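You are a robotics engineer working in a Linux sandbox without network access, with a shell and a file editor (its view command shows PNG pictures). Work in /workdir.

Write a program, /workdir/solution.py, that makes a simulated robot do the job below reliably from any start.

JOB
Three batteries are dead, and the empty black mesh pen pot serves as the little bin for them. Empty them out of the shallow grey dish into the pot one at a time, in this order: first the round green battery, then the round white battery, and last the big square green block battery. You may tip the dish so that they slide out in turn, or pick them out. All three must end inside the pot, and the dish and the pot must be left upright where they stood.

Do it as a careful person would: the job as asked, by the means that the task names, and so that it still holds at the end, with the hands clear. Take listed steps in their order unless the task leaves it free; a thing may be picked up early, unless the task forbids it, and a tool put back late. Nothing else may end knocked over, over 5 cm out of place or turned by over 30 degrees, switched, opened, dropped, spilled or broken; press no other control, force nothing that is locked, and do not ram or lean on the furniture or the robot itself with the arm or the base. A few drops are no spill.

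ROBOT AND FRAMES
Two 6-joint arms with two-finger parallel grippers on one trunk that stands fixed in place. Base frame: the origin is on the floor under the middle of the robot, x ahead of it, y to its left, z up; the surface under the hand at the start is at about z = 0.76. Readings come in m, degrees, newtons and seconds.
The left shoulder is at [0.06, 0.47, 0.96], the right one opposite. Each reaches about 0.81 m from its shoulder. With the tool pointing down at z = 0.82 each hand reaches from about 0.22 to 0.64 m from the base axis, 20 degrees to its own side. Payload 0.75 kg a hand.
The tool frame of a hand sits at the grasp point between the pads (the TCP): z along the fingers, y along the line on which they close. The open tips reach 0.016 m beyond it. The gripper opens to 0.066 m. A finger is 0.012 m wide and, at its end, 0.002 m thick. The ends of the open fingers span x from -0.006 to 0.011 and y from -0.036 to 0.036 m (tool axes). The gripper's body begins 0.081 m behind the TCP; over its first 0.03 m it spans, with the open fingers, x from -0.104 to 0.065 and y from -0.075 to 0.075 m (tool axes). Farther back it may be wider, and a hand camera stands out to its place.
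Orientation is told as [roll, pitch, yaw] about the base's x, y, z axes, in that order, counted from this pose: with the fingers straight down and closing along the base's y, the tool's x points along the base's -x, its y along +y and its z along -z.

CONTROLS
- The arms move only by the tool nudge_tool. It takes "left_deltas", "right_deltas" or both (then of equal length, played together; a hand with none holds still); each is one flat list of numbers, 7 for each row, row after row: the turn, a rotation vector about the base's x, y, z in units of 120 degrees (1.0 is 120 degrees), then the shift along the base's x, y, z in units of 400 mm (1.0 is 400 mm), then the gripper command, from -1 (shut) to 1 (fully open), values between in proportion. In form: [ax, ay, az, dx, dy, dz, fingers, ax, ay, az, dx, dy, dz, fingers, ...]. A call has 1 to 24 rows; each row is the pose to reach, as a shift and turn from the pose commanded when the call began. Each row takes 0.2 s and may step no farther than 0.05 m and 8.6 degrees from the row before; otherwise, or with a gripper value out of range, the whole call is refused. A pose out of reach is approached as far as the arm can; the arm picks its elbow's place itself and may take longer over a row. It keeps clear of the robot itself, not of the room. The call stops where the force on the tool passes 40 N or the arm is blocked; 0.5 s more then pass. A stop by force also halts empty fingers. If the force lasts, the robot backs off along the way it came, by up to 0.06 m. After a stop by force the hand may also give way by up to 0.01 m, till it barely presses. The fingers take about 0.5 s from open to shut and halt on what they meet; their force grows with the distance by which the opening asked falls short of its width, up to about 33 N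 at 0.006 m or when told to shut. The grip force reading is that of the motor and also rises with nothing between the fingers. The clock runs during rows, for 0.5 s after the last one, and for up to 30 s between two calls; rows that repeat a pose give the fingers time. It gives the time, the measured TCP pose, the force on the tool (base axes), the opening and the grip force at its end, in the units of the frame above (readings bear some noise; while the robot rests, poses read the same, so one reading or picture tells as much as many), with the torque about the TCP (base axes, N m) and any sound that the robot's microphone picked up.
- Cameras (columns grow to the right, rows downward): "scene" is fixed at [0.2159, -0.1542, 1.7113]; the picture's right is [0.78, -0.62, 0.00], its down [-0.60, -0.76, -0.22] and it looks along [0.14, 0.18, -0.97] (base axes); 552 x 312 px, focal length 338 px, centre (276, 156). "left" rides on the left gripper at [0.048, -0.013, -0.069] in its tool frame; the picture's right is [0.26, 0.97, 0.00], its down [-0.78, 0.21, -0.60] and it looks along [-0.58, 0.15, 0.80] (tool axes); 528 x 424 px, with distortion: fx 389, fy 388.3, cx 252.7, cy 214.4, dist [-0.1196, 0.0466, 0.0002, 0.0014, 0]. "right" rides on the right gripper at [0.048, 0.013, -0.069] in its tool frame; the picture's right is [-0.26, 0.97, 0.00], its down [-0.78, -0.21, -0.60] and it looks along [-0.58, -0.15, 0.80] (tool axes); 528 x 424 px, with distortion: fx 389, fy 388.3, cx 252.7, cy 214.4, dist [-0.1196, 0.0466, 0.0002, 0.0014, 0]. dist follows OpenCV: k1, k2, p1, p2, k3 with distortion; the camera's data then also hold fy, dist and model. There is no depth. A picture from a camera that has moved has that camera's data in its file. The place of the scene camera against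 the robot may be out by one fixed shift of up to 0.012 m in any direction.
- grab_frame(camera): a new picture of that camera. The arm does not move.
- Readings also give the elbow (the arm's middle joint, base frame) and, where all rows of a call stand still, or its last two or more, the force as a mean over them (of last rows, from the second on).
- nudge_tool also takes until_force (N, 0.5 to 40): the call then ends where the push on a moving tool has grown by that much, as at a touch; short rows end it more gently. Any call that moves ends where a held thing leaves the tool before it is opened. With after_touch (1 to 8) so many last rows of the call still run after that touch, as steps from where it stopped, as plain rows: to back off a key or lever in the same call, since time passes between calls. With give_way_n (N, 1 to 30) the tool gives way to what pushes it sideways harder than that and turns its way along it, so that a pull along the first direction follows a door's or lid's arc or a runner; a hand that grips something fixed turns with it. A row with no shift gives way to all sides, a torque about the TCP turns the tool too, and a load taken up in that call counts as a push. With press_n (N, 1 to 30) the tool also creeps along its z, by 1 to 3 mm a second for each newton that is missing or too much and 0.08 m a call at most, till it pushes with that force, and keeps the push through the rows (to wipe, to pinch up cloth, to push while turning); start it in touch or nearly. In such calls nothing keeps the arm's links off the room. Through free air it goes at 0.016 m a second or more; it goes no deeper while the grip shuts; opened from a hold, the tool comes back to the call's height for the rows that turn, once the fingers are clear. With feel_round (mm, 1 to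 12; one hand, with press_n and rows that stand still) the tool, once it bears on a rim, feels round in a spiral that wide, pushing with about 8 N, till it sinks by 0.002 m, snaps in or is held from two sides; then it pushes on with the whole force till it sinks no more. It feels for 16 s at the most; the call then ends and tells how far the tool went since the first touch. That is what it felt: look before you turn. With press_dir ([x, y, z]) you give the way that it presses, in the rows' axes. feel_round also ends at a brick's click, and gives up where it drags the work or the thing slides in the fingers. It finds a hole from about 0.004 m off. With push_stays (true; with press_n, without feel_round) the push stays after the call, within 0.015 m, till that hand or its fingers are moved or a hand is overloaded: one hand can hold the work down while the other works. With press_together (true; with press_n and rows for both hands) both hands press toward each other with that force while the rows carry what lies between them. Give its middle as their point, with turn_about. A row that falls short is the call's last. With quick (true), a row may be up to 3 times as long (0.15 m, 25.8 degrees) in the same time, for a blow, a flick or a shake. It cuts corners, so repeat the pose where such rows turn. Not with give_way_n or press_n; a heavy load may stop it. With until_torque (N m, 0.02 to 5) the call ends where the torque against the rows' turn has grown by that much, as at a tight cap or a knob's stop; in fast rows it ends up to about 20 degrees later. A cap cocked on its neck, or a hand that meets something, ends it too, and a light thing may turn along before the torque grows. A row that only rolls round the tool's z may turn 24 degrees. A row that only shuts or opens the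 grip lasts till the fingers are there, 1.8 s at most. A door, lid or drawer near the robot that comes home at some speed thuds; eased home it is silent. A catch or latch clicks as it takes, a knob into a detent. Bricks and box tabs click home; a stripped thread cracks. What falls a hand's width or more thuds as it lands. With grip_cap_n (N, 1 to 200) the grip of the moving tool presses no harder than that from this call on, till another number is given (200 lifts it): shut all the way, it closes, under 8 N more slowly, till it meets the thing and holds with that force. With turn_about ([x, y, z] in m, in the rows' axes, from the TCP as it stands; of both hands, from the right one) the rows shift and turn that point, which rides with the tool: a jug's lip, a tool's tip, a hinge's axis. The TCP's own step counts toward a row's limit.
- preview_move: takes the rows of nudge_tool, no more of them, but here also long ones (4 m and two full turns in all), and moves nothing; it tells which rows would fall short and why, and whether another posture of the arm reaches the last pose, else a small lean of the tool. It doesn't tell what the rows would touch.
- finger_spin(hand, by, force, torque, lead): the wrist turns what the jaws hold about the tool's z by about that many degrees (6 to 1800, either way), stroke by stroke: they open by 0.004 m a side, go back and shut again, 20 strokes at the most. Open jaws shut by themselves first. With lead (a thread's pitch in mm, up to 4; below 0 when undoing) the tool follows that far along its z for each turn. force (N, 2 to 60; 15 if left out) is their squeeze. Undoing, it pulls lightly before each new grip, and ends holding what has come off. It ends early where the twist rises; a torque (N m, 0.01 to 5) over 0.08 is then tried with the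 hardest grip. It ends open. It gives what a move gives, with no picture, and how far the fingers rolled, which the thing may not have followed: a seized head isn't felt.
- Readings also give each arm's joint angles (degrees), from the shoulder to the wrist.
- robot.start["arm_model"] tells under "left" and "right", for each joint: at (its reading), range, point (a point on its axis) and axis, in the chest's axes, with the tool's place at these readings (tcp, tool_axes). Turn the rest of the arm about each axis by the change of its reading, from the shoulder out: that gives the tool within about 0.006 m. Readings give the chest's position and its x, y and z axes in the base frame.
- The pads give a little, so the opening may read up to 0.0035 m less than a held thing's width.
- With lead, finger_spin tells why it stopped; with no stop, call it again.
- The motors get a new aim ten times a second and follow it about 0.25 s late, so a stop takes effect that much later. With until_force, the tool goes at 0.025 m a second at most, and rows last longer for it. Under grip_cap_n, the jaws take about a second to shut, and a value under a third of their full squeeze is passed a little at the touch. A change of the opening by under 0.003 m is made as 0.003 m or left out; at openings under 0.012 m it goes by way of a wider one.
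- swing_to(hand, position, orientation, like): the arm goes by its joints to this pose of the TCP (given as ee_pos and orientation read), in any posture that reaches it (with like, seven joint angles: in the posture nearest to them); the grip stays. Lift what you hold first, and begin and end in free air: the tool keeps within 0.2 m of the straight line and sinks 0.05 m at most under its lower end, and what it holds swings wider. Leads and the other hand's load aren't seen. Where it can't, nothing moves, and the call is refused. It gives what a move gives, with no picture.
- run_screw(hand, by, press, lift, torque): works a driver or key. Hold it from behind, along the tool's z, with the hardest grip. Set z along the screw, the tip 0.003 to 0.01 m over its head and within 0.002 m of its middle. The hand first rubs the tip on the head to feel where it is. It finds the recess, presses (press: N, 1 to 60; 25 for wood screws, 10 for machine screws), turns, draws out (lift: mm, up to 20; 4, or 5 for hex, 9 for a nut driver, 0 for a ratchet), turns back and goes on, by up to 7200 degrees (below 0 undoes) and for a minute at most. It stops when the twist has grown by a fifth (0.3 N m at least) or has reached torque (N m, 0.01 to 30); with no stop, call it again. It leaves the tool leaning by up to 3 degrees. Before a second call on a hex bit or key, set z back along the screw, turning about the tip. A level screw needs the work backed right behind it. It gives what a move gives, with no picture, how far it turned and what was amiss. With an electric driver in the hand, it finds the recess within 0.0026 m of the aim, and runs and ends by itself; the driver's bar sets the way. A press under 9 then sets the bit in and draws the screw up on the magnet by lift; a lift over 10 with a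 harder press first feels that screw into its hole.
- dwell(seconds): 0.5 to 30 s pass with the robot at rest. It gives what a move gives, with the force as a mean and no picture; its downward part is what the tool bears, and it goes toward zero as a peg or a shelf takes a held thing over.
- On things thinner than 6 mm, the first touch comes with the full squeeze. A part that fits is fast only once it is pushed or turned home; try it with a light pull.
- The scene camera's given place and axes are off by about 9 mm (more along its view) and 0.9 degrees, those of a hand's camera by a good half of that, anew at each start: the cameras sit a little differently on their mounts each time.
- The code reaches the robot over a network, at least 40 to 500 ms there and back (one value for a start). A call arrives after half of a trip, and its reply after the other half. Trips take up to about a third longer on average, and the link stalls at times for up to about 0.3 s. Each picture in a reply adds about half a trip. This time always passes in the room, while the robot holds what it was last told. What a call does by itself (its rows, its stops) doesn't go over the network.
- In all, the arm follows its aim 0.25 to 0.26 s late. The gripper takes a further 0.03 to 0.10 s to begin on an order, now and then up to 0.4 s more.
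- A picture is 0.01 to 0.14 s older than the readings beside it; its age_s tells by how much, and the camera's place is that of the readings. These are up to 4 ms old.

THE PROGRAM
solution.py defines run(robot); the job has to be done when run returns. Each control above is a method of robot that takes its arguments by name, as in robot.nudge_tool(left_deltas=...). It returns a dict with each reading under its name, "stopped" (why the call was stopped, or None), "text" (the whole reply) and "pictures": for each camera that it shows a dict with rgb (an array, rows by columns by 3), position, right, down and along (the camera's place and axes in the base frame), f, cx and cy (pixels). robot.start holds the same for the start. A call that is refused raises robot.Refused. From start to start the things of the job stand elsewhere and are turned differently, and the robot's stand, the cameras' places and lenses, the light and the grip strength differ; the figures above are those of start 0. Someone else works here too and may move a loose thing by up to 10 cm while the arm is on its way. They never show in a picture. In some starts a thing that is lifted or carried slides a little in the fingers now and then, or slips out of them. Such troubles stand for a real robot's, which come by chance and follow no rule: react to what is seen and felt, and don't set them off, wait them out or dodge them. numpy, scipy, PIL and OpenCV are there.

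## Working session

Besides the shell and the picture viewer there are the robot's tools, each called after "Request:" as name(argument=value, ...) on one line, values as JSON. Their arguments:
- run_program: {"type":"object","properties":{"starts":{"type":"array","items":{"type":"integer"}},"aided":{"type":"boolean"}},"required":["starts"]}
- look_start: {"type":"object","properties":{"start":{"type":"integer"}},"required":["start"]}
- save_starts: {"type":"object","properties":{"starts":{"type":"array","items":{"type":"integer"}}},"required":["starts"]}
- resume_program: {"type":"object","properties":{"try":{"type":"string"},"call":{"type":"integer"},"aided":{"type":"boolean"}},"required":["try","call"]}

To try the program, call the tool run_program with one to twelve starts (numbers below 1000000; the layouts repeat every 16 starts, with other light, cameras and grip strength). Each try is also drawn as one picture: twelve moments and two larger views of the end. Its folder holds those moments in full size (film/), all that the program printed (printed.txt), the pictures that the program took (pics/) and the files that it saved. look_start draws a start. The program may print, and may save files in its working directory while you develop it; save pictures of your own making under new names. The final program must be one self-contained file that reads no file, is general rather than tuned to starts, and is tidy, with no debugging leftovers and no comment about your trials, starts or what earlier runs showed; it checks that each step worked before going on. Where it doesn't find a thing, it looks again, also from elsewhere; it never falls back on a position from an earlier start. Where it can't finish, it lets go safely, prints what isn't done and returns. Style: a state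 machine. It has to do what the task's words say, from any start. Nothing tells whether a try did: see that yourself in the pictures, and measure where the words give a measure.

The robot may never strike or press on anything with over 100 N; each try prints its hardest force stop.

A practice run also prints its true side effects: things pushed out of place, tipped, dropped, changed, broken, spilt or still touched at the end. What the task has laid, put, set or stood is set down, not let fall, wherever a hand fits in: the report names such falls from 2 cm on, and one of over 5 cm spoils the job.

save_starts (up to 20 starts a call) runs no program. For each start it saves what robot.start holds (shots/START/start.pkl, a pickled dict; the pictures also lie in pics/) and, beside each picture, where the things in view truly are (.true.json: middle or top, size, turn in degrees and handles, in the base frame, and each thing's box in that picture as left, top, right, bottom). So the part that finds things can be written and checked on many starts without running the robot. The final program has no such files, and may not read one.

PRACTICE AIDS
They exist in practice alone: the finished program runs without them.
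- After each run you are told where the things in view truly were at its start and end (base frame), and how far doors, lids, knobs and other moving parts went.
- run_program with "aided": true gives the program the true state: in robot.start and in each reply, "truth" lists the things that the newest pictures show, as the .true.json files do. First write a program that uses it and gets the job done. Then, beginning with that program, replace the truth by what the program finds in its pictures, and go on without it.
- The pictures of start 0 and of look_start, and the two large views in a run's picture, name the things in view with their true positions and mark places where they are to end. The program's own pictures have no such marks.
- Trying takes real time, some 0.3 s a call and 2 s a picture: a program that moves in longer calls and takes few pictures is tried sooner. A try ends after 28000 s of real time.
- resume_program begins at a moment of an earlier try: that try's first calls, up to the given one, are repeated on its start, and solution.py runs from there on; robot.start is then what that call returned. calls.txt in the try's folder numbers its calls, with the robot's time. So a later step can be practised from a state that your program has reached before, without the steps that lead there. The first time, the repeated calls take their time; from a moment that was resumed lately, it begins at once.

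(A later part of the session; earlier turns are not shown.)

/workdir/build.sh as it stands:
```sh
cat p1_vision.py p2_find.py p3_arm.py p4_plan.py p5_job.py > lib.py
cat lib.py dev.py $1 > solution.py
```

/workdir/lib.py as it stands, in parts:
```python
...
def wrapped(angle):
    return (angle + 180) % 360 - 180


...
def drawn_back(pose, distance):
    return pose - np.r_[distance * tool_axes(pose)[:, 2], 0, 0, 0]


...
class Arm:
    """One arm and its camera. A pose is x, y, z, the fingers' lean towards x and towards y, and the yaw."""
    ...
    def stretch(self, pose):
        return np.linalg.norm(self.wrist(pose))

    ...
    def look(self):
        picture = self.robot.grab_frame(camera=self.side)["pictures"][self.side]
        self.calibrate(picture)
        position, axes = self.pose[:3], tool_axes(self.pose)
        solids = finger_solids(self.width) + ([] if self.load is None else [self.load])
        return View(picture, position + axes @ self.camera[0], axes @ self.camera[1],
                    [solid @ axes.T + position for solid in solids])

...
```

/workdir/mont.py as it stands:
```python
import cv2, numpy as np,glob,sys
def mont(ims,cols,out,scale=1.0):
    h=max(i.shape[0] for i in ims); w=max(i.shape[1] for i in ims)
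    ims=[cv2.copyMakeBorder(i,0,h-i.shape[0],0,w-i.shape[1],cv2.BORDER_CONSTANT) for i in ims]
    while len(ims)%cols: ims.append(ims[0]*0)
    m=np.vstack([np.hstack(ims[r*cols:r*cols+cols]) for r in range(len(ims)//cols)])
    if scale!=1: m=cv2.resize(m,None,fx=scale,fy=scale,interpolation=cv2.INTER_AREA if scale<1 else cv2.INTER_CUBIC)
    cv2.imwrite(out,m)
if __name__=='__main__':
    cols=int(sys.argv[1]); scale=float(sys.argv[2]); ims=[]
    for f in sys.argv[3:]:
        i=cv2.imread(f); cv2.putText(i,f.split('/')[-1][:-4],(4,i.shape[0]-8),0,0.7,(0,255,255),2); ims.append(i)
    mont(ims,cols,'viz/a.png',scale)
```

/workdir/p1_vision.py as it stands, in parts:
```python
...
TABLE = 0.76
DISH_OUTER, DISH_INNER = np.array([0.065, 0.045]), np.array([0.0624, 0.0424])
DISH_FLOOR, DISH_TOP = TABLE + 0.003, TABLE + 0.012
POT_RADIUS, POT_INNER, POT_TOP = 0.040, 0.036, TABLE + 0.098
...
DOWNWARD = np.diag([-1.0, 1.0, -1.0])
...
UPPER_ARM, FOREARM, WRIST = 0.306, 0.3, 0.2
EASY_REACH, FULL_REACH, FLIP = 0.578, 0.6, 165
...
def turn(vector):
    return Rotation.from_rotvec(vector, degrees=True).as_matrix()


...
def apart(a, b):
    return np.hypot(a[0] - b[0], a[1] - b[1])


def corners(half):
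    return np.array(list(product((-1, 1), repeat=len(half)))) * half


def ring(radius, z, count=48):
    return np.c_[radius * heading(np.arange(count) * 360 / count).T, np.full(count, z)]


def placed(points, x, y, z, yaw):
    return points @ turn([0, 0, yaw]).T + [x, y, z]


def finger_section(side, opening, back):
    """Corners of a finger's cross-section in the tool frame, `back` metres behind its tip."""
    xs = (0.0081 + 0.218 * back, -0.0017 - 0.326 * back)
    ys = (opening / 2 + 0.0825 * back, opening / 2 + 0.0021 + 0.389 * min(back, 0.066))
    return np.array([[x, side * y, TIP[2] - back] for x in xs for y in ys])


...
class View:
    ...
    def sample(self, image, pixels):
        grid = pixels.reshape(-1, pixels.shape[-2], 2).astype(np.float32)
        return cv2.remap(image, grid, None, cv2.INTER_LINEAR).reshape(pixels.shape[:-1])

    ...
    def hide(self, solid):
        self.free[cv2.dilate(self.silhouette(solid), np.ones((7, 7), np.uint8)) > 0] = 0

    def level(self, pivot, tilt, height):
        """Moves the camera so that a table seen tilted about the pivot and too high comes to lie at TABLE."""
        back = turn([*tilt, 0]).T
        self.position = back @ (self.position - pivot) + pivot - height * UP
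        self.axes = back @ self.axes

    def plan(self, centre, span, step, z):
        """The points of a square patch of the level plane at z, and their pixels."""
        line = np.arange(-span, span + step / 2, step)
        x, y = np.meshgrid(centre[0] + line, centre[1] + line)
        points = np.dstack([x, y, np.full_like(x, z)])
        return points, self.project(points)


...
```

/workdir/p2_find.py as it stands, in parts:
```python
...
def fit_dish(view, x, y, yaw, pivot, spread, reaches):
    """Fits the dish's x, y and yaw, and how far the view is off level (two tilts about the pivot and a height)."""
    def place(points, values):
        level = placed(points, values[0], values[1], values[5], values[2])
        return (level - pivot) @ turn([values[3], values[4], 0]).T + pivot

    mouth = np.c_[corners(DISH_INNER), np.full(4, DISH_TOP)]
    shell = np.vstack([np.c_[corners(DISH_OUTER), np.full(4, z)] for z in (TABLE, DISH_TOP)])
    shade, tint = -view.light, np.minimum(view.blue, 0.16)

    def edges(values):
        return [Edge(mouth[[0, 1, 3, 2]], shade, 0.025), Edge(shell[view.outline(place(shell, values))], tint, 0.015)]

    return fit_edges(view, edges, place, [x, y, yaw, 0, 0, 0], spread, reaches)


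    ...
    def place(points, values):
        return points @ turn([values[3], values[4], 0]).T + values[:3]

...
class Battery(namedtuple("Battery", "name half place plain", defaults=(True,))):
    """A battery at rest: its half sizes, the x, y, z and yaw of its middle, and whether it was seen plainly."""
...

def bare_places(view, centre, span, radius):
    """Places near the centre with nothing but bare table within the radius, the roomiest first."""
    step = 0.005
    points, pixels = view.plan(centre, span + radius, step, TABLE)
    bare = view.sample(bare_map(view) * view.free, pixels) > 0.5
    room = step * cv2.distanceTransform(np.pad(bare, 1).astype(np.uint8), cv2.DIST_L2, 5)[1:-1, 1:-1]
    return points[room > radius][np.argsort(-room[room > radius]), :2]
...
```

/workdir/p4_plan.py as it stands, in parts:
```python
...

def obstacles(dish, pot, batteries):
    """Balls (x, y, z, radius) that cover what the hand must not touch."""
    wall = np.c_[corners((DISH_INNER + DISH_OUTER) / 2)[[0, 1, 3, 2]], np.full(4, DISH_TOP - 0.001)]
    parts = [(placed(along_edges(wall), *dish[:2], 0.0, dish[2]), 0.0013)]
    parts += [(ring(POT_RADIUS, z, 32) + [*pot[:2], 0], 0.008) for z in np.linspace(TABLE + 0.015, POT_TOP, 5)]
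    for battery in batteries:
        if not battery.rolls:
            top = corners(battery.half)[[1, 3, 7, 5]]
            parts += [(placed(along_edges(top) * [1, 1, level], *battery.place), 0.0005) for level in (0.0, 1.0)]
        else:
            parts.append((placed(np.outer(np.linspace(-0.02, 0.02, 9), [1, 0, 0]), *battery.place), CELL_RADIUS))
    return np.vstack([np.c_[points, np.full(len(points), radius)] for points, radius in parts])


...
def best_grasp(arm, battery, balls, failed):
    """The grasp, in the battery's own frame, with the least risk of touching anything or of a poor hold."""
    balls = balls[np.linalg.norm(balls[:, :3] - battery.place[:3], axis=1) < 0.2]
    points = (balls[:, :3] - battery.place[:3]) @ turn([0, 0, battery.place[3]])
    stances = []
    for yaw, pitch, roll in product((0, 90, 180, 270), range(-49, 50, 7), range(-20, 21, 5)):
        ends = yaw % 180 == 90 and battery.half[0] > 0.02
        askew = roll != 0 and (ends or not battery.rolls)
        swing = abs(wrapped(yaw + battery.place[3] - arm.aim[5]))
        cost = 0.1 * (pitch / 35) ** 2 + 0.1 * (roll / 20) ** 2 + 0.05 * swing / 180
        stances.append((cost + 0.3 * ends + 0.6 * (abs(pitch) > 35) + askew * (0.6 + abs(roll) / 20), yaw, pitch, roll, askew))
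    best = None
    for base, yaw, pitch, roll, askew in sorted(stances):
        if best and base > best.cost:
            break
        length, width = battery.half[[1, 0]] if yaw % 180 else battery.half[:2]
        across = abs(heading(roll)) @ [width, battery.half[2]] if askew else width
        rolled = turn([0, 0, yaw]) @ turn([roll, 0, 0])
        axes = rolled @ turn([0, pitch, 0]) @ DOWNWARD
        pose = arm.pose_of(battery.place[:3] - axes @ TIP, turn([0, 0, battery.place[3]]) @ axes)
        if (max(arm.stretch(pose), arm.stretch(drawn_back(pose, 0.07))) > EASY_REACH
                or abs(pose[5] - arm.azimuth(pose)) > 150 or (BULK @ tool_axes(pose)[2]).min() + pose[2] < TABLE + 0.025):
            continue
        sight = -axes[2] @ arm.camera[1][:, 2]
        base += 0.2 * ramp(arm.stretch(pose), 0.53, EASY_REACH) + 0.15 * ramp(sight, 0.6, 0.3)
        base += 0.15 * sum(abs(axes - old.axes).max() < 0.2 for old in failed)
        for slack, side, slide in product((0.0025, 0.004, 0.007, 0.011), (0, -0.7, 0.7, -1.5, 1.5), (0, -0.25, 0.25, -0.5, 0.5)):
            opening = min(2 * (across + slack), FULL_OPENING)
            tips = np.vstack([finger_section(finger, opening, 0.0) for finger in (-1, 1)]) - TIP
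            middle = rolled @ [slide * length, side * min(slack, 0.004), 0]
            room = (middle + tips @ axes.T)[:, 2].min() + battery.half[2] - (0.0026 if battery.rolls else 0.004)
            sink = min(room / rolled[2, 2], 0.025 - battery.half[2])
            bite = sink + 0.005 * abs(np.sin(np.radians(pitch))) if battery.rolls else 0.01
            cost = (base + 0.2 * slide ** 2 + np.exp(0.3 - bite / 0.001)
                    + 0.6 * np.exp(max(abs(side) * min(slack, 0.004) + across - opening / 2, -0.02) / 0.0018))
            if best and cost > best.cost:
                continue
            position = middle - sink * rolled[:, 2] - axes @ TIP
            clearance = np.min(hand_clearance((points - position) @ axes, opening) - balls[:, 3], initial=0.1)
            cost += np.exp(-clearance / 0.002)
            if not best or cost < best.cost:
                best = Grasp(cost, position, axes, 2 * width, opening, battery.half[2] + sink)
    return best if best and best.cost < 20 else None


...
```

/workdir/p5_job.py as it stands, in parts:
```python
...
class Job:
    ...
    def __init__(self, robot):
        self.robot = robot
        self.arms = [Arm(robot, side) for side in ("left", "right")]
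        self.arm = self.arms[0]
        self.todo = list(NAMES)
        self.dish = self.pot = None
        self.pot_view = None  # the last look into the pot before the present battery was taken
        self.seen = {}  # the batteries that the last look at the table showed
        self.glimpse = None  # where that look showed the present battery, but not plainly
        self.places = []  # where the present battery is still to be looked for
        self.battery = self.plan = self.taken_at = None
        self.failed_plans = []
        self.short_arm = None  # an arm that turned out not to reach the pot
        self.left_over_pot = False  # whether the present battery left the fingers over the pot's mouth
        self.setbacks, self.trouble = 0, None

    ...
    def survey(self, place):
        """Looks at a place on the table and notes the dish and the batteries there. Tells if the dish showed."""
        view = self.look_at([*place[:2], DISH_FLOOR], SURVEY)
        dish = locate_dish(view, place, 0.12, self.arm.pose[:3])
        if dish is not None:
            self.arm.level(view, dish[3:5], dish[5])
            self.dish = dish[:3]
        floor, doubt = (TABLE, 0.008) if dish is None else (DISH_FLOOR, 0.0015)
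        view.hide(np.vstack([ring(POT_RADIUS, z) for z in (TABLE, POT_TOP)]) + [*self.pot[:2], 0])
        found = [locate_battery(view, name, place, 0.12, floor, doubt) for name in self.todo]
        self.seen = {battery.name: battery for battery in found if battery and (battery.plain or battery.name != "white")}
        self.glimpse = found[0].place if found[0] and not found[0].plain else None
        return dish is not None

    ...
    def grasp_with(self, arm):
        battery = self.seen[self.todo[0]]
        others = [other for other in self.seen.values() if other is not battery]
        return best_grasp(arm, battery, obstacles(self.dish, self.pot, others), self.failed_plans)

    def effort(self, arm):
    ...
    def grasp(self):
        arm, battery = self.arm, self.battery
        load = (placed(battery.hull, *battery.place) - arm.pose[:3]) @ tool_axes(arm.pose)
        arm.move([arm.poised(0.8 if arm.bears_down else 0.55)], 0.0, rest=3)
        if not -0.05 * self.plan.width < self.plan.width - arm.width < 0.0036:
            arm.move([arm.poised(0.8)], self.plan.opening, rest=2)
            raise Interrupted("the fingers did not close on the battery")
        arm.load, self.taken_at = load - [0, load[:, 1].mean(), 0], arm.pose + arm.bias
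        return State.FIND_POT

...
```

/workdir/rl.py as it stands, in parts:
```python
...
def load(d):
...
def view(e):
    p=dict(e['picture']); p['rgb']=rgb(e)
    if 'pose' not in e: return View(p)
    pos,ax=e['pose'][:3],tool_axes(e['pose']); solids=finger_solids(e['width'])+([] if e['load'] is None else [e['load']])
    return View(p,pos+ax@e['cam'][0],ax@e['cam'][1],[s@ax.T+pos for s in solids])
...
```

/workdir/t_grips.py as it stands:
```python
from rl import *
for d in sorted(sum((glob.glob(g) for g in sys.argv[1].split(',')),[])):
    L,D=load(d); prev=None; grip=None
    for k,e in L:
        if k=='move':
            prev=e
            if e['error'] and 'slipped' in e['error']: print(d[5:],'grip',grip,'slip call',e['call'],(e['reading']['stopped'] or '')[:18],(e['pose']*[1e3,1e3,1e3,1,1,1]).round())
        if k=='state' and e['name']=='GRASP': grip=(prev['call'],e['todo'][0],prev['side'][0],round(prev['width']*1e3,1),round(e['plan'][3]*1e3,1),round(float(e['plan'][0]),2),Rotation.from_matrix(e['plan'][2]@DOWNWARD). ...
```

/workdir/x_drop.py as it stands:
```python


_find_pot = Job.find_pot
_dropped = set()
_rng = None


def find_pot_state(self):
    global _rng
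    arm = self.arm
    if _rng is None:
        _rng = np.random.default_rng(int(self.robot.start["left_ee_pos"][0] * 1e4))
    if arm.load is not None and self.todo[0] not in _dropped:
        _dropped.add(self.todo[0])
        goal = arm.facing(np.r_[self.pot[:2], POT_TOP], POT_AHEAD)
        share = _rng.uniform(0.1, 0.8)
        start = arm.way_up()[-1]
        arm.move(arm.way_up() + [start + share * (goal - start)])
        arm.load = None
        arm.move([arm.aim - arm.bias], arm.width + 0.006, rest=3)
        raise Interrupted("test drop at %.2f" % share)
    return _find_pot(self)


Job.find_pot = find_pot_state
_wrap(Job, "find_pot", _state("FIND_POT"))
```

View /workdir/viz/a.png

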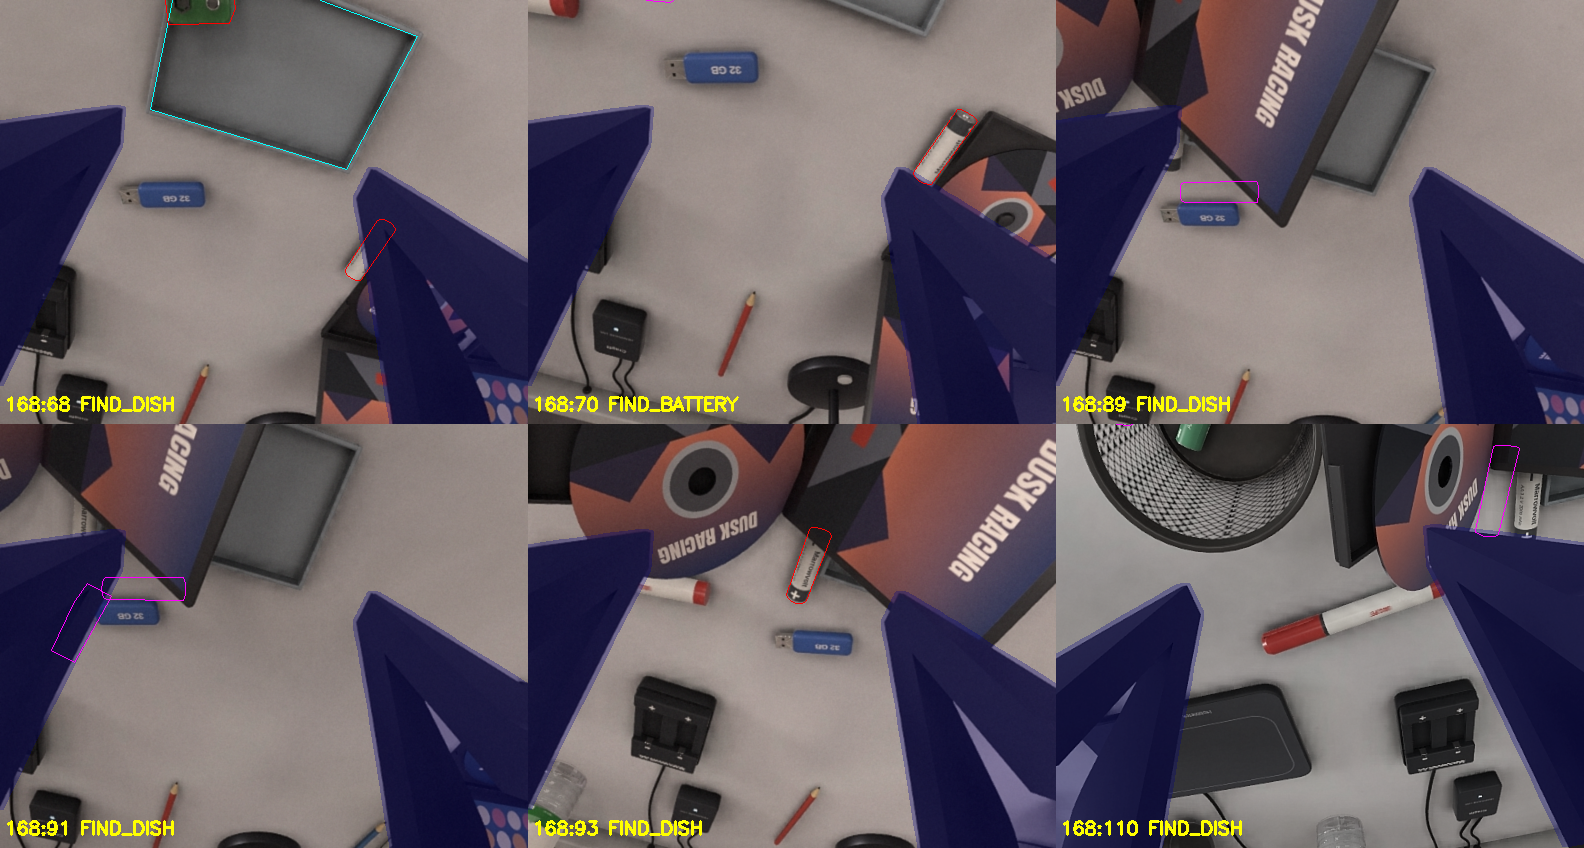

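```bash
cd /workdir; python3 show.py 161:21,30,56 147:105,113,116; python3 t_grips.py 'runs/015_start161' >/dev/null; python3 - <<'E'
from rl import *
L,D=load('runs/015_start161')
for k,e in L:
    if k=='move' and 58<e['call']<62: print(e['call'],e['width'])
L,D=load('runs/015_start147')
for k,e in L:
    if k=='picture' and e['call'] in(105,113,121): print(e['call'],[(round(float(s),2),(h*1e3).tolist(),round(float(f[3]),2)) for n,t in e['fits'] if n=='block' for s,h,f in t])
E
```

```text
59 0.0142
61 0.0125
105 [(0.49, [13.100000000000001, 8.7, 22.8], 0.69), (0.46, [13.100000000000001, 8.7, 22.8], 0.65), (0.43, [22.8, 13.100000000000001, 8.7], 0.57), (0.39, [22.8, 13.100000000000001, 8.7], 0.77), (0.38, [13.100000000000001, 8.7, 22.8], 0.48)]
113 [(0.63, [13.100000000000001, 8.7, 22.8], 0.71), (0.57, [13.100000000000001, 8.7, 22.8], 0.71), (0.53, [22.8, 13.100000000000001, 8.7], 0.79), (0.42, [13.100000000000001, 8.7, 22.8], 0.52), (0.4, [13.100000000000001, 8.7, 22.8], 0.68)]
121 [(0.57, [13.100000000000001, 8.7, 22.8], 0.8), (0.57, [13.100000000000001, 8.7, 22.8], 0.85), (0.46, [22.8, 13.100000000000001, 8.7], 0.61), (0.45, [13.100000000000001, 8.7, 22.8], 0.8), (0.39, [13.100000000000001, 8.7, 22.8], 0.63)]
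```

View /workdir/viz/a.png

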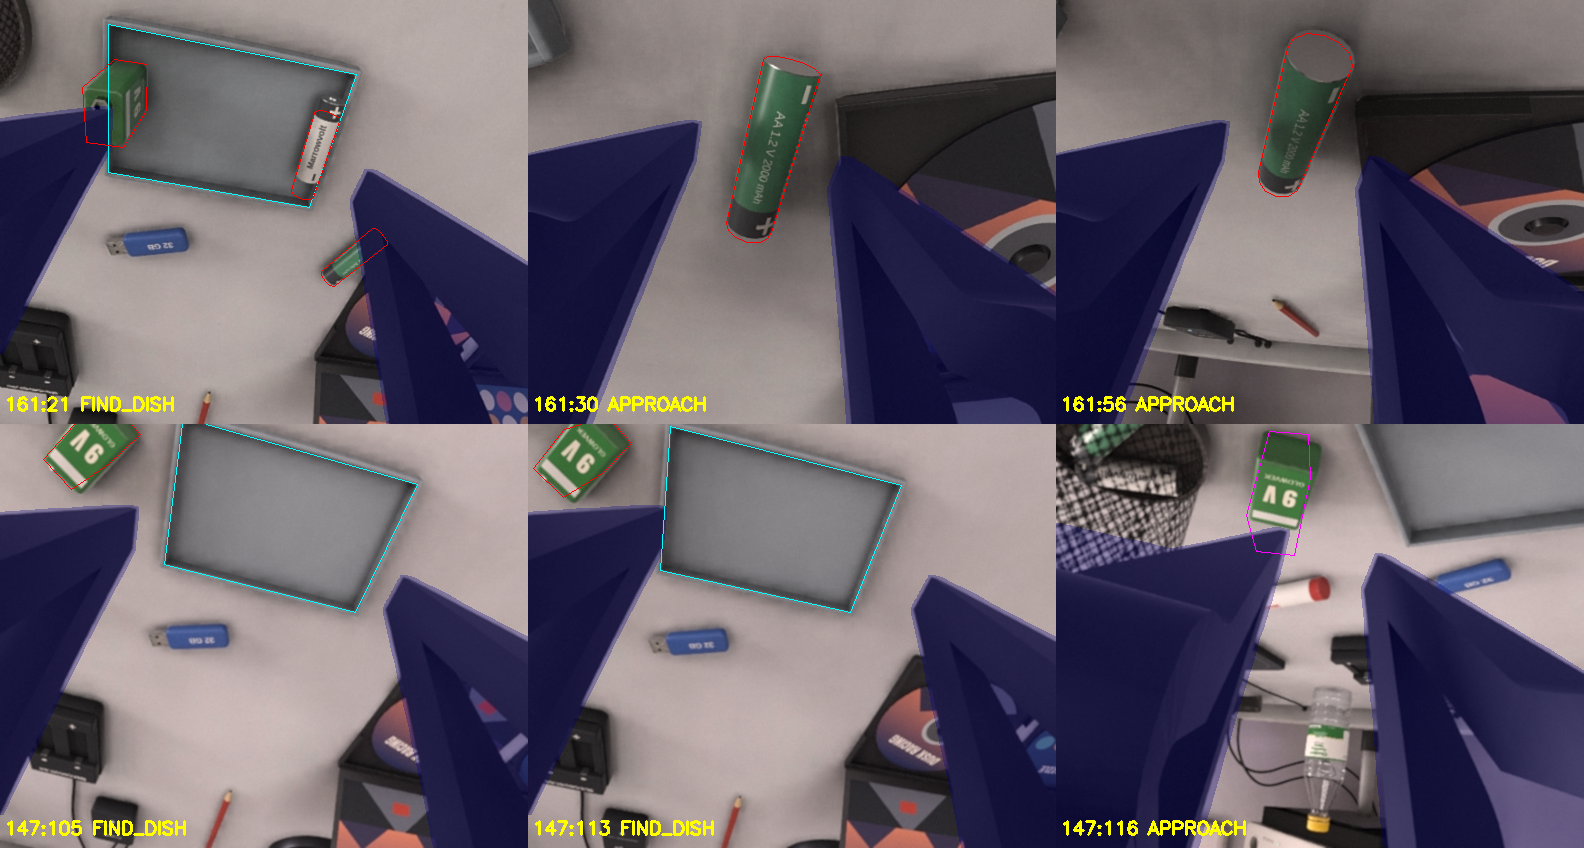

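```bash
cd /workdir; python3 - <<'E'
s=open('p2_find.py').read()
s=s.replace('''def bare_places(view,''','''def clutter_near(view, centre):
    """Points near the centre where something dark or strongly coloured lies, other than what the view hides."""
    thing = ((view.light < 0.4) | (abs(view.blue) > 0.3)) & (view.green < 0.15)
    points, pixels = view.plan(centre, 0.05, 0.002, TABLE + 0.008)
    return points[view.sample(thing * view.free, pixels) > 0.9]


def bare_places(view,''')
s=s.replace('''    mouth = np.c_[corners(DISH_INNER), np.full(4, DISH_TOP)]
    shell = np.vstack([np.c_[corners(DISH_OUTER), np.full(4, z)] for z in (TABLE, DISH_TOP)])
''','''    mouth, shell = np.c_[corners(DISH_INNER), np.full(4, DISH_TOP)], dish_hull()
''')
open('p2_find.py','w').write(s)

s=open('p1_vision.py').read()
s=s.replace('''def finger_section(''','''def dish_hull():
    return np.vstack([np.c_[corners(DISH_OUTER), np.full(4, z)] for z in (TABLE, DISH_TOP)])


def finger_section(''')
open('p1_vision.py','w').write(s)

s=open('p4_plan.py').read()
s=s.replace("def obstacles(dish, pot, batteries):","def obstacles(dish, pot, batteries, clutter):")
s=s.replace("*dish[:2], 0.0, dish[2]), 0.0013)]","*dish[:2], 0.0, dish[2]), 0.0013), (clutter, 0.0005)]")
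s=s.replace('''        if (max(arm.stretch(pose), arm.stretch(drawn_back(pose, 0.07))) > EASY_REACH
''','''        if (max(arm.stretch(pose) - 0.03, arm.stretch(drawn_back(pose, 0.07))) > EASY_REACH
''')
s=s.replace("(0, -0.25, 0.25, -0.5, 0.5)):","(0, -0.25, 0.25, -0.5, 0.5, -0.7, 0.7)):")
s=s.replace("cost = (base + 0.2 * slide ** 2 + np.exp","cost = (base + 0.2 * slide ** 2 + (abs(slide) > 0.5) + np.exp")
s=s.replace('''            cost += np.exp(-clearance / 0.002)
''','''            stretch = np.linalg.norm(shoulder - position + WRIST * axes[:, 2])
            cost += np.exp(-clearance / 0.002) + np.expm1(max(stretch - EASY_REACH, 0) / 0.0055)
''')
s=s.replace('''    points = (balls[:, :3] - battery.place[:3]) @ turn([0, 0, battery.place[3]])
''','''    points, shoulder = ((part - battery.place[:3]) @ turn([0, 0, battery.place[3]]) for part in (balls[:, :3], arm.shoulder))
''')
open('p4_plan.py','w').write(s)

s=open('p5_job.py').read()
s=s.replace('''        self.glimpse = found[0].place if found[0] and not found[0].plain else None
''','''        self.glimpse = found[0].place if found[0] and (not found[0].plain or apart(found[0].place, place) > 0.07) else None
        for solid in [placed(dish_hull(), *self.dish[:2], 0.0, self.dish[2])] + [placed(b.hull, *b.place) for b in found if b]:
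            view.hide(solid)
        self.clutter = clutter_near(view, found[0].place if found[0] else place)
''')
s=s.replace('''        return best_grasp(arm, battery, obstacles(self.dish, self.pot, others), self.failed_plans)
''','''        return best_grasp(arm, battery, obstacles(self.dish, self.pot, others, self.clutter), self.failed_plans)
''')
s=s.replace('''        self.glimpse = None  # where that look showed the present battery, but not plainly
''','''        self.glimpse = None  # where that look showed the present battery, if it takes a second look to be sure
        self.clutter = None  # points on other things near the present battery
''')
s=s.replace('''        if not -0.05 * self.plan.width < self.plan.width - arm.width < 0.0036:
''','''        # The pads give a little, and the block's terminals add to its length.
        if not self.plan.width - 0.0036 < arm.width < 1.1 * self.plan.width - 0.002:
''')
s=s.replace("the fingers did not close on the battery","the fingers did not close on the battery alone")
open('p5_job.py','w').write(s)
E
sh build.sh x_drop.py; cat > t_clut.py <<'E'
from rl import *
from multiprocessing import Pool
class R: pass
r=R(); r.start=pickle.load(open('shots/0/start.pkl','rb'))
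arms=[Arm(r,s) for s in('left','right')]
for a in arms: a.aim=a.home
def one(d):
    L,D=load(d); out=[]; pic=None
    for k,e in L:
        if k=='picture': pic=e
        if k=='state' and e['name']=='PLAN_GRASP' and e['todo'][0] in e['seen']:
            v=view(pic); f=[t for n,t in pic['fits'] if n=='dish'][0][0]
            if f[0]>.25 and f[2][2]>.5 and f[2][3]>.72: v.level(pic['pose'][:3],f[2][0][3:5],f[2][0][5])
            B={n:Battery(*b) for n,b in e['seen'].items()}; b=B.pop(e['todo'][0]); dish,pot=e['dish'],e['pot']
            for s in [np.vstack([ring(POT_RADIUS,z) for z in(TABLE,POT_TOP)])+[*pot[:2],0],placed(dish_hull(),*dish[:2],0,dish[2])]+[placed(x.hull,*x.place) for x in [b,*B.values()]]: v.hide(s)
            c=clutter_near(v,b.place); near=np.hypot(*(c-b.place[:3])[:,:2].T).min(initial=1)
            if near<.03 or not e['plan']:
                desc=lambda p: p and (round(float(p.cost),2),round(p.opening*1e3),Rotation.from_matrix(p.axes@DOWNWARD).as_euler('ZXY',degrees=True).round().tolist())
                P=[min(filter(None,[best_grasp(a,b,obstacles(dish,pot,B.values(),cc),[]) for a in arms]),key=lambda p:p.cost,default=None) for cc in(c[:0],c)]
                out.append((d[5:],e['call'],b.name,(b.place[:2]*1e3).round(),len(c),round(near*1e3),desc(P[0]),desc(P[1])))
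                if not e['plan']: break
            else: out.append(None)
    return out
if __name__=='__main__':
    R=sum(Pool(2).map(one,sorted(glob.glob(sys.argv[1]))),[]); print(len(R))
    for r in R:
        if r: print(*r)
E
time python3 t_clut.py 'runs/01[345]*'
```

```text
106
014_start145 62 white [433.  16.] 84 26 (0.34, 28, [180.0, -5.0, -21.0]) (0.34, 28, [180.0, -5.0, -21.0])
014_start145 105 block [426.  30.] 68 18 (0.41, 66, [-90.0, 0.0, -21.0]) (0.41, 66, [-90.0, 0.0, -21.0])
014_start147 31 green [546. -99.] 38 23 (0.79, 19, [180.0, 15.0, -21.0]) (0.79, 19, [180.0, 15.0, -21.0])
014_start147 97 white [425. -64.] 21 14 (0.23, 36, [90.0, 0.0, 35.0]) (0.23, 36, [90.0, 0.0, 35.0])
014_start147 141 white [425. -65.] 14 14 (0.25, 36, [90.0, 0.0, 35.0]) (0.25, 36, [90.0, 0.0, 35.0])
014_start147 151 white [425. -64.] 14 14 (0.24, 36, [90.0, 0.0, 35.0]) (0.24, 36, [90.0, 0.0, 35.0])
014_start147 161 white [425. -65.] 13 15 (0.25, 36, [90.0, 0.0, 35.0]) (0.25, 36, [90.0, 0.0, 35.0])
014_start147 205 white [425. -65.] 11 15 (0.25, 36, [90.0, 0.0, 35.0]) (0.25, 36, [90.0, 0.0, 35.0])
014_start147 217 white [426. -65.] 16 14 (0.25, 36, [90.0, 0.0, 35.0]) (0.25, 36, [90.0, 0.0, 35.0])
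014_start147 227 white [425. -65.] 10 14 (0.25, 36, [90.0, 0.0, 35.0]) (0.25, 36, [90.0, 0.0, 35.0])
014_start155 60 white [401.  23.] 1 18 (0.17, 28, [180.0, 0.0, -21.0]) (0.17, 28, [180.0, 0.0, -21.0])
014_start155 114 block [581.  18.] 142 43 (0.49, 48, [180.0, 0.0, 35.0]) (0.49, 48, [180.0, 0.0, 35.0])
015_start147 113 block [450. -55.] 1 20 (0.7, 22, [180.0, 0.0, -35.0]) (0.7, 22, [180.0, 0.0, -35.0])
015_start147 121 block [450. -55.] 1 20 (0.74, 22, [180.0, 0.0, -35.0]) (0.74, 22, [180.0, 0.0, -35.0])
015_start147 153 block [450. -55.] 1 20 (0.62, 25, [180.0, 0.0, -35.0]) (0.62, 25, [180.0, 0.0, -35.0])
015_start161 23 green [501. 212.] 498 19 (0.02, 36, [-0.0, 0.0, 0.0]) (0.21, 22, [-0.0, 5.0, 0.0])
015_start161 36 green [501. 212.] 519 15 (0.02, 36, [-0.0, 0.0, 0.0]) (0.28, 22, [-0.0, 5.0, 0.0])
015_start161 49 green [501. 212.] 530 12 (0.02, 36, [-0.0, 0.0, 0.0]) (0.4, 22, [0.0, 5.0, 7.0])
015_start161 155 block [448. -27.] 94 14 (1.76, 46, [180.0, 15.0, -21.0]) (1.79, 46, [180.0, 15.0, -21.0])
015_start161 198 block [596.  -4.] 547 18 (5.0, 52, [0.0, -15.0, -28.0]) (5.0, 52, [0.0, -15.0, -28.0])
015_start165 137 block [616.   1.] 225 40 None None
015_start168 56 white [531. 103.] 158 22 (0.22, 36, [180.0, 0.0, -14.0]) (0.23, 28, [180.0, -5.0, -14.0])
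015_start168 70 white [527. 213.] 579 14 (0.02, 36, [180.0, 0.0, 0.0]) (0.41, 66, [90.0, 0.0, 0.0])
real	0m22.705s
user	0m42.497s
sys	0m0.325s
```

```bash
cd /workdir; sed 's/share = _rng.uniform(0.1, 0.8)/share = _rng.uniform(0.0, 0.2)/; s/start = arm.way_up()\[-1\]/start = raised(arm.way_up()[-1], -0.03)/; s/arm.move(arm.way_up() + \[start/arm.move(arm.way_up()[:-1] + [start, start/' x_drop.py > x_drop2.py; sh build.sh x_drop2.py; python3 -c "import solution"
```

```text
(no output)
```

Request:
run_program(starts=[162,164,166,169,170,172,173,174], aided=true)

```text
start 162: the program ran to its end; ended at 220 s after 126 calls; force stops 0; side effects: none; picture: runs/016_start162/film.png
truly, at the start (base frame, m): green rechargeable battery middle [0.469, 0.09, 0.77], turned -90.0 degrees; pen pot middle [0.357, -0.097, 0.809], turned 138.0 degrees; white rechargeable battery middle [0.469, 0.053, 0.77], turned -90.0 degrees; block battery middle [0.488, -0.001, 0.787], turned 171.0 degrees; battery dish middle [0.47, 0.05, 0.766], turned -90.0 degrees; marker pen middle [0.565, -0.15, 0.769], turned -82.0 degrees; usb stick middle [0.57, 0.01, 0.764], turned -70.0 degrees
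truly, at the end (base frame, m): green rechargeable battery middle [0.342, -0.107, 0.771], turned 34.0 degrees; pen pot middle [0.358, -0.097, 0.809], turned 138.0 degrees; white rechargeable battery middle [0.367, -0.08, 0.771], turned 63.0 degrees; block battery middle [0.354, -0.093, 0.786], turned 112.0 degrees
truly, parts that move: racing game case lid turns from 0 (shut) to 115 (open) degrees: 115 at the start, 115 to 115 on the way, 115 at the end; puzzle game case lid turns from 0 (shut) to 115 (open) degrees: 108 at the start, 108 to 108 on the way, 108 at the end; microphone talk button slides from 0 (shut) to 1 (open) mm: -0 at the start, -0 to -0 on the way, -0 at the end
Setback: test drop at 0.09.
The round green battery is in the pot.
Setback: test drop at 0.02.
Setback: the battery slipped out of the fingers.
The round white battery is in the pot.
Setback: test drop at 0.18.
The green block battery is in the pot.

start 164: the program ran to its end; ended at 185 s after 124 calls; force stops 0; side effects: usb stick was pushed out of place; picture: runs/016_start164/film.png
truly, at the start (base frame, m): green rechargeable battery middle [0.469, 0.09, 0.77], turned -90.0 degrees; pen pot middle [0.357, -0.103, 0.809], turned 119.0 degrees; white rechargeable battery middle [0.469, 0.053, 0.77], turned -90.0 degrees; block battery middle [0.484, 0.012, 0.787], turned 39.0 degrees; battery dish middle [0.47, 0.05, 0.766], turned -90.0 degrees; marker pen middle [0.565, -0.15, 0.769], turned -82.0 degrees; usb stick middle [0.57, 0.01, 0.764], turned -70.0 degrees; racing game disc middle [0.61, 0.235, 0.764], turned -113.0 degrees; racing game case middle [0.614, 0.235, 0.764], turned -93.0 degrees; racing game case lid middle [0.709, 0.23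, 0.83], turned to 115.0 degrees (shut 0.0, open 115.0)
truly, at the end (base frame, m): green rechargeable battery middle [0.342, -0.116, 0.771], turned 36.0 degrees; pen pot middle [0.358, -0.105, 0.809], turned 120.0 degrees; white rechargeable battery middle [0.376, -0.102, 0.771], turned -173.0 degrees; block battery middle [0.363, -0.104, 0.781], turned -163.0 degrees
truly, parts that move: racing game case lid turns from 0 (shut) to 115 (open) degrees: 115 at the start, 115 to 115 on the way, 115 at the end; puzzle game case lid turns from 0 (shut) to 115 (open) degrees: 108 at the start, 108 to 108 on the way, 108 at the end; microphone talk button slides from 0 (shut) to 1 (open) mm: -0 at the start, -0 to -0 on the way, -0 at the end
Setback: test drop at 0.15.
The round green battery is in the pot.
Setback: the round white battery is no longer where it was.
Setback: test drop at 0.14.
The round white battery is in the pot.
Setback: test drop at 0.15.
The green block battery is in the pot.

start 166: the program ran to its end; ended at 202 s after 130 calls; force stops 0; side effects: usb stick was pushed out of place; picture: runs/016_start166/film.png
truly, at the start (base frame, m): green rechargeable battery middle [0.419, 0.14, 0.77], turned -90.0 degrees; pen pot middle [0.326, -0.145, 0.809], turned -171.0 degrees; white rechargeable battery middle [0.419, 0.103, 0.77], turned -90.0 degrees; block battery middle [0.446, 0.07, 0.787], turned -149.0 degrees; battery dish middle [0.42, 0.1, 0.766], turned -90.0 degrees; marker pen middle [0.515, -0.1, 0.769], turned -82.0 degrees; racing game disc middle [0.56, 0.285, 0.764], turned -113.0 degrees; racing game case middle [0.564, 0.285, 0.764], turned -93.0 degrees; usb stick middle [0.52, 0.06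, 0.764], turned -70.0 degrees; racing game case lid middle [0.659, 0.28, 0.83], turned to 115.0 degrees (shut 0.0, open 115.0); puzzle game disc middle [0.552, 0.432, 0.764], turned -84.0 degrees; puzzle game case middle [0.556, 0.432, 0.764], turned -89.0 degrees; puzzle game case lid middle [0.643, 0.434, 0.833], turned to 108.0 degrees (shut 0.0, open 115.0); battery charger middle [0.67, -0.04, 0.773], turned -90.0 degrees; gamepad charging plate middle [0.64, -0.27, 0.766], turned -90.0 degrees
truly, at the end (base frame, m): green rechargeable battery middle [0.314, -0.131, 0.771], turned -51.0 degrees; pen pot middle [0.326, -0.146, 0.809], turned -170.0 degrees; white rechargeable battery middle [0.34, -0.158, 0.771], turned -41.0 degrees; block battery middle [0.33, -0.148, 0.779], turned -42.0 degrees; mug middle [0.53, -0.48, 0.807], turned -120.0 degrees; puzzle game disc middle [0.552, 0.432, 0.764], turned -84.0 degrees
truly, parts that move: racing game case lid turns from 0 (shut) to 115 (open) degrees: 115 at the start, 115 to 115 on the way, 115 at the end; puzzle game case lid turns from 0 (shut) to 115 (open) degrees: 108 at the start, 108 to 108 on the way, 108 at the end; microphone talk button slides from 0 (shut) to 1 (open) mm: -0 at the start, -0 to -0 on the way, -0 at the end
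Setback: test drop at 0.04.
The round green battery is in the pot.
Setback: test drop at 0.15.
The round white battery is in the pot.
Setback: test drop at 0.16.
The green block battery is in the pot.

start 169: the program ran to its end; ended at 184 s after 124 calls; force stops 0; side effects: none; picture: runs/016_start169/film.png
truly, at the start (base frame, m): green rechargeable battery middle [0.469, 0.09, 0.77], turned -90.0 degrees; pen pot middle [0.358, -0.114, 0.809], turned -45.0 degrees; white rechargeable battery middle [0.469, 0.053, 0.77], turned -90.0 degrees; block battery middle [0.47, 0.012, 0.787], turned -90.0 degrees; battery dish middle [0.47, 0.05, 0.766], turned -90.0 degrees; marker pen middle [0.565, -0.15, 0.769], turned -82.0 degrees; usb stick middle [0.57, 0.01, 0.764], turned -70.0 degrees
truly, at the end (base frame, m): green rechargeable battery middle [0.339, -0.116, 0.771], turned 1.0 degrees; pen pot middle [0.359, -0.115, 0.809], turned -45.0 degrees; white rechargeable battery middle [0.379, -0.114, 0.771], turned 2.0 degrees; block battery middle [0.36, -0.119, 0.778], turned -178.0 degrees
truly, parts that move: racing game case lid turns from 0 (shut) to 115 (open) degrees: 115 at the start, 115 to 115 on the way, 115 at the end; puzzle game case lid turns from 0 (shut) to 115 (open) degrees: 108 at the start, 108 to 108 on the way, 108 at the end; microphone talk button slides from 0 (shut) to 1 (open) mm: -0 at the start, -0 to -0 on the way, -0 at the end
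Setback: test drop at 0.19.
The round green battery is in the pot.
Setback: test drop at 0.17.
The round white battery is in the pot.
Setback: test drop at 0.08.
The green block battery is in the pot.

start 170: the program ran to its end; ended at 223 s after 142 calls; force stops 0; side effects: usb stick was pushed out of place; picture: runs/016_start170/film.png
truly, at the start (base frame, m): green rechargeable battery middle [0.419, 0.14, 0.77], turned -90.0 degrees; pen pot middle [0.38, -0.157, 0.809], turned 78.0 degrees; white rechargeable battery middle [0.419, 0.103, 0.77], turned -90.0 degrees; block battery middle [0.397, 0.053, 0.787], turned -146.0 degrees; marker pen middle [0.515, -0.1, 0.769], turned -82.0 degrees; battery dish middle [0.42, 0.1, 0.766], turned -90.0 degrees; usb stick middle [0.52, 0.06, 0.764], turned -70.0 degrees; gamepad charging plate middle [0.64, -0.27, 0.766], turned -90.0 degrees; battery charger middle [0.67, -0.04, 0.773], turned -90.0 degrees
truly, at the end (base frame, m): green rechargeable battery middle [0.371, -0.141, 0.771], turned -58.0 degrees; pen pot middle [0.381, -0.158, 0.809], turned 78.0 degrees; white rechargeable battery middle [0.375, -0.176, 0.771], turned -110.0 degrees; block battery middle [0.39, -0.165, 0.784], turned 17.0 degrees; mug middle [0.53, -0.48, 0.807], turned -120.0 degrees
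truly, parts that move: racing game case lid turns from 0 (shut) to 115 (open) degrees: 115 at the start, 115 to 115 on the way, 115 at the end; puzzle game case lid turns from 0 (shut) to 115 (open) degrees: 108 at the start, 108 to 108 on the way, 108 at the end; microphone talk button slides from 0 (shut) to 1 (open) mm: -0 at the start, -0 to -0 on the way, -0 at the end
Setback: test drop at 0.04.
The round green battery is in the pot.
Setback: test drop at 0.09.
The round white battery is in the pot.
Setback: test drop at 0.11.
The green block battery is in the pot.

start 172: the program ran to its end; ended at 192 s after 126 calls; force stops 0; side effects: none; picture: runs/016_start172/film.png
truly, at the start (base frame, m): green rechargeable battery middle [0.469, 0.14, 0.77], turned -90.0 degrees; pen pot middle [0.368, -0.082, 0.809], turned 150.0 degrees; white rechargeable battery middle [0.469, 0.103, 0.77], turned -90.0 degrees; block battery middle [0.497, 0.063, 0.787], turned 16.0 degrees; battery dish middle [0.47, 0.1, 0.766], turned -90.0 degrees; marker pen middle [0.565, -0.1, 0.769], turned -82.0 degrees; usb stick middle [0.57, 0.06, 0.764], turned -70.0 degrees; racing game disc middle [0.61, 0.285, 0.764], turned -113.0 degrees; racing game case middle [0.614, 0.285, 0.764], turned -93.0 degrees; racing game case lid middle [0.709, 0.28, 0.83], turned to 115.0 degrees (shut 0.0, open 115.0); puzzle game disc middle [0.602, 0.432, 0.764], turned -84.0 degrees; puzzle game case middle [0.606, 0.432, 0.764], turned -89.0 degrees; puzzle game case lid middle [0.693, 0.433, 0.833], turned to 108.0 degrees (shut 0.0, open 115.0)
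truly, at the end (base frame, m): green rechargeable battery middle [0.361, -0.101, 0.771], turned -117.0 degrees; pen pot middle [0.369, -0.084, 0.809], turned 150.0 degrees; white rechargeable battery middle [0.379, -0.068, 0.771], turned -123.0 degrees; block battery middle [0.373, -0.082, 0.779], turned -123.0 degrees
truly, parts that move: racing game case lid turns from 0 (shut) to 115 (open) degrees: 115 at the start, 115 to 115 on the way, 115 at the end; puzzle game case lid turns from 0 (shut) to 115 (open) degrees: 108 at the start, 108 to 108 on the way, 108 at the end; microphone talk button slides from 0 (shut) to 1 (open) mm: -0 at the start, -0 to -0 on the way, -0 at the end
Setback: test drop at 0.17.
Setback: the fingers did not close on the battery alone.
The round green battery is in the pot.
Setback: test drop at 0.15.
The round white battery is in the pot.
Setback: test drop at 0.09.
The green block battery is in the pot.

start 173: the program ran to its end; ended at 188 s after 131 calls; force stops 0; side effects: none; picture: runs/016_start173/film.png
truly, at the start (base frame, m): green rechargeable battery middle [0.419, 0.14, 0.77], turned -90.0 degrees; pen pot middle [0.366, -0.135, 0.809], turned 179.0 degrees; white rechargeable battery middle [0.419, 0.103, 0.77], turned -90.0 degrees; block battery middle [0.445, 0.059, 0.787], turned -120.0 degrees; battery dish middle [0.42, 0.1, 0.766], turned -90.0 degrees; usb stick middle [0.52, 0.06, 0.764], turned -70.0 degrees; marker pen middle [0.515, -0.1, 0.769], turned -82.0 degrees; racing game disc middle [0.56, 0.285, 0.764], turned -113.0 degrees; racing game case middle [0.564, 0.285, 0.764], turned -93.0 degrees; racing game case lid middle [0.659, 0.28, 0.83], turned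 to 115.0 degrees (shut 0.0, open 115.0)
truly, at the end (base frame, m): green rechargeable battery middle [0.384, -0.133, 0.771], turned 16.0 degrees; pen pot middle [0.366, -0.139, 0.809], turned 179.0 degrees; white rechargeable battery middle [0.362, -0.132, 0.771], turned 176.0 degrees; block battery middle [0.367, -0.125, 0.786], turned 83.0 degrees; mug middle [0.53, -0.48, 0.807], turned -120.0 degrees
truly, parts that move: racing game case lid turns from 0 (shut) to 115 (open) degrees: 115 at the start, 115 to 115 on the way, 115 at the end; puzzle game case lid turns from 0 (shut) to 115 (open) degrees: 108 at the start, 108 to 108 on the way, 108 at the end; microphone talk button slides from 0 (shut) to 1 (open) mm: -0 at the start, -0 to -0 on the way, -0 at the end
Setback: test drop at 0.08.
Setback: the battery slipped out of the fingers.
The round green battery is in the pot.
Setback: test drop at 0.04.
The round white battery is in the pot.
Setback: test drop at 0.15.
The green block battery is in the pot.

start 174: the program ran to its end; ended at 166 s after 114 calls; force stops 0; side effects: none; picture: runs/016_start174/film.png
truly, at the start (base frame, m): green rechargeable battery middle [0.469, 0.09, 0.77], turned -90.0 degrees; pen pot middle [0.478, -0.099, 0.809], turned -75.0 degrees; white rechargeable battery middle [0.469, 0.053, 0.77], turned -90.0 degrees; block battery middle [0.486, 0.015, 0.787], turned 141.0 degrees; battery dish middle [0.47, 0.05, 0.766], turned -90.0 degrees; marker pen middle [0.565, -0.15, 0.769], turned -82.0 degrees; usb stick middle [0.57, 0.01, 0.764], turned -70.0 degrees; racing game disc middle [0.61, 0.235, 0.764], turned -113.0 degrees
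truly, at the end (base frame, m): green rechargeable battery middle [0.474, -0.083, 0.771], turned 101.0 degrees; pen pot middle [0.477, -0.101, 0.809], turned -75.0 degrees; white rechargeable battery middle [0.492, -0.098, 0.779], turned 71.0 degrees; block battery middle [0.469, -0.107, 0.784], turned 98.0 degrees
truly, parts that move: racing game case lid turns from 0 (shut) to 115 (open) degrees: 115 at the start, 115 to 115 on the way, 115 at the end; puzzle game case lid turns from 0 (shut) to 115 (open) degrees: 108 at the start, 108 to 108 on the way, 108 at the end; microphone talk button slides from 0 (shut) to 1 (open) mm: -0 at the start, -0 to -0 on the way, -0 at the end
Setback: test drop at 0.15.
The round green battery is in the pot.
Setback: test drop at 0.17.
The round white battery is in the pot.
Setback: test drop at 0.08.
The green block battery is in the pot.
```

```bash
cd /workdir; cat > t_moved.py <<'E'
from rl import *
for d in sorted(sum((glob.glob(g) for g in sys.argv[1].split(',')),[])):
    L,D=load(d); last={}; ev=[]; out=[]
    for k,e in L:
        if k=='state' and (e['name'] in('GRASP',) or e['error']): ev.append(f"{e['call']}:{e['todo'][0]}:"+('drop' if e['error'] and ('drop' in e['error'] or 'slip' in e['error']) else e['name'].lower()))
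        if k=='picture':
            for n,t in e['T'].items():
                if n in('green','white','block') or 'centre' not in t or 'yaw' not in t: continue
                if n not in last: last[n]=t
                if apart(t['centre'],last[n]['centre'])>float(sys.argv[2]) or abs(wrapped(t['yaw']-last[n]['yaw']))>8:
                    out.append(f"  {e['call']} {n} by {apart(t['centre'],last[n]['centre'])*1e3:.0f}mm {wrapped(t['yaw']-last[n]['yaw']):.0f}deg after {ev[-1:]} in {e['state']['name']}"); last[n]=t
    if out: print(d); print('\n'.join(out))
E
python3 t_moved.py 'runs/016*' 0.008; python3 ana.py 'runs/016*' | grep -E "==|APPROACH.*(cost [1-9]|Interr)|GRASP.*Interr" | cut -c1-200
```

```text
runs/016_start162
  22 dish by 10mm -1deg after ['19:green:drop'] in FIND_DISH
runs/016_start164
  33 dish by 9mm 1deg after ['31:green:grasp'] in FIND_POT
  101 usb stick by 58mm -1deg after ['98:block:drop'] in FIND_DISH
runs/016_start166
  106 usb stick by 16mm -39deg after ['104:block:drop'] in FIND_DISH
runs/016_start169
  33 dish by 13mm 0deg after ['31:green:grasp'] in FIND_POT
  61 dish by 11mm 1deg after ['57:white:drop'] in FIND_DISH
runs/016_start170
  96 usb stick by 31mm 65deg after ['93:block:drop'] in FIND_DISH
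runs/016_start172
  106 usb stick by 9mm 3deg after ['103:block:drop'] in FIND_DISH
runs/016_start173
  36 dish by 11mm 0deg after ['33:green:drop'] in FIND_DISH
  48 dish by 12mm 0deg after ['46:green:grasp'] in FIND_POT
== runs/016_start162
30 APPROACH left -> GRASP  cost 1.26 open 19 axes [ -0. -10.  21.] half [25.4  7.2  7.2] at [467.8 101.8 772.7 183.7]
== runs/016_start164
50 APPROACH left -> None Interrupted('the round white battery is no longer where it was') cost 0.41 open 22 axes [180. -10. -21.] half [25.4  7.2  7.2] at [476.9  34.5 767.5 183.5]
111 APPROACH left -> GRASP  cost 1.21 open 66 axes [90.  0. 28.] half [22.8 13.1  8.7] at [596.3  72.2 763.8  94.1]
== runs/016_start166
== runs/016_start169
== runs/016_start170
== runs/016_start172
29 APPROACH left -> GRASP  cost 1.69 open 36 axes [  0. -15.  21.] half [25.4  7.2  7.2] at [461.3 152.6 767.4 183.5]
31 GRASP left -> None Interrupted('the fingers did not close on the battery alone') 
== runs/016_start173
== runs/016_start174
```

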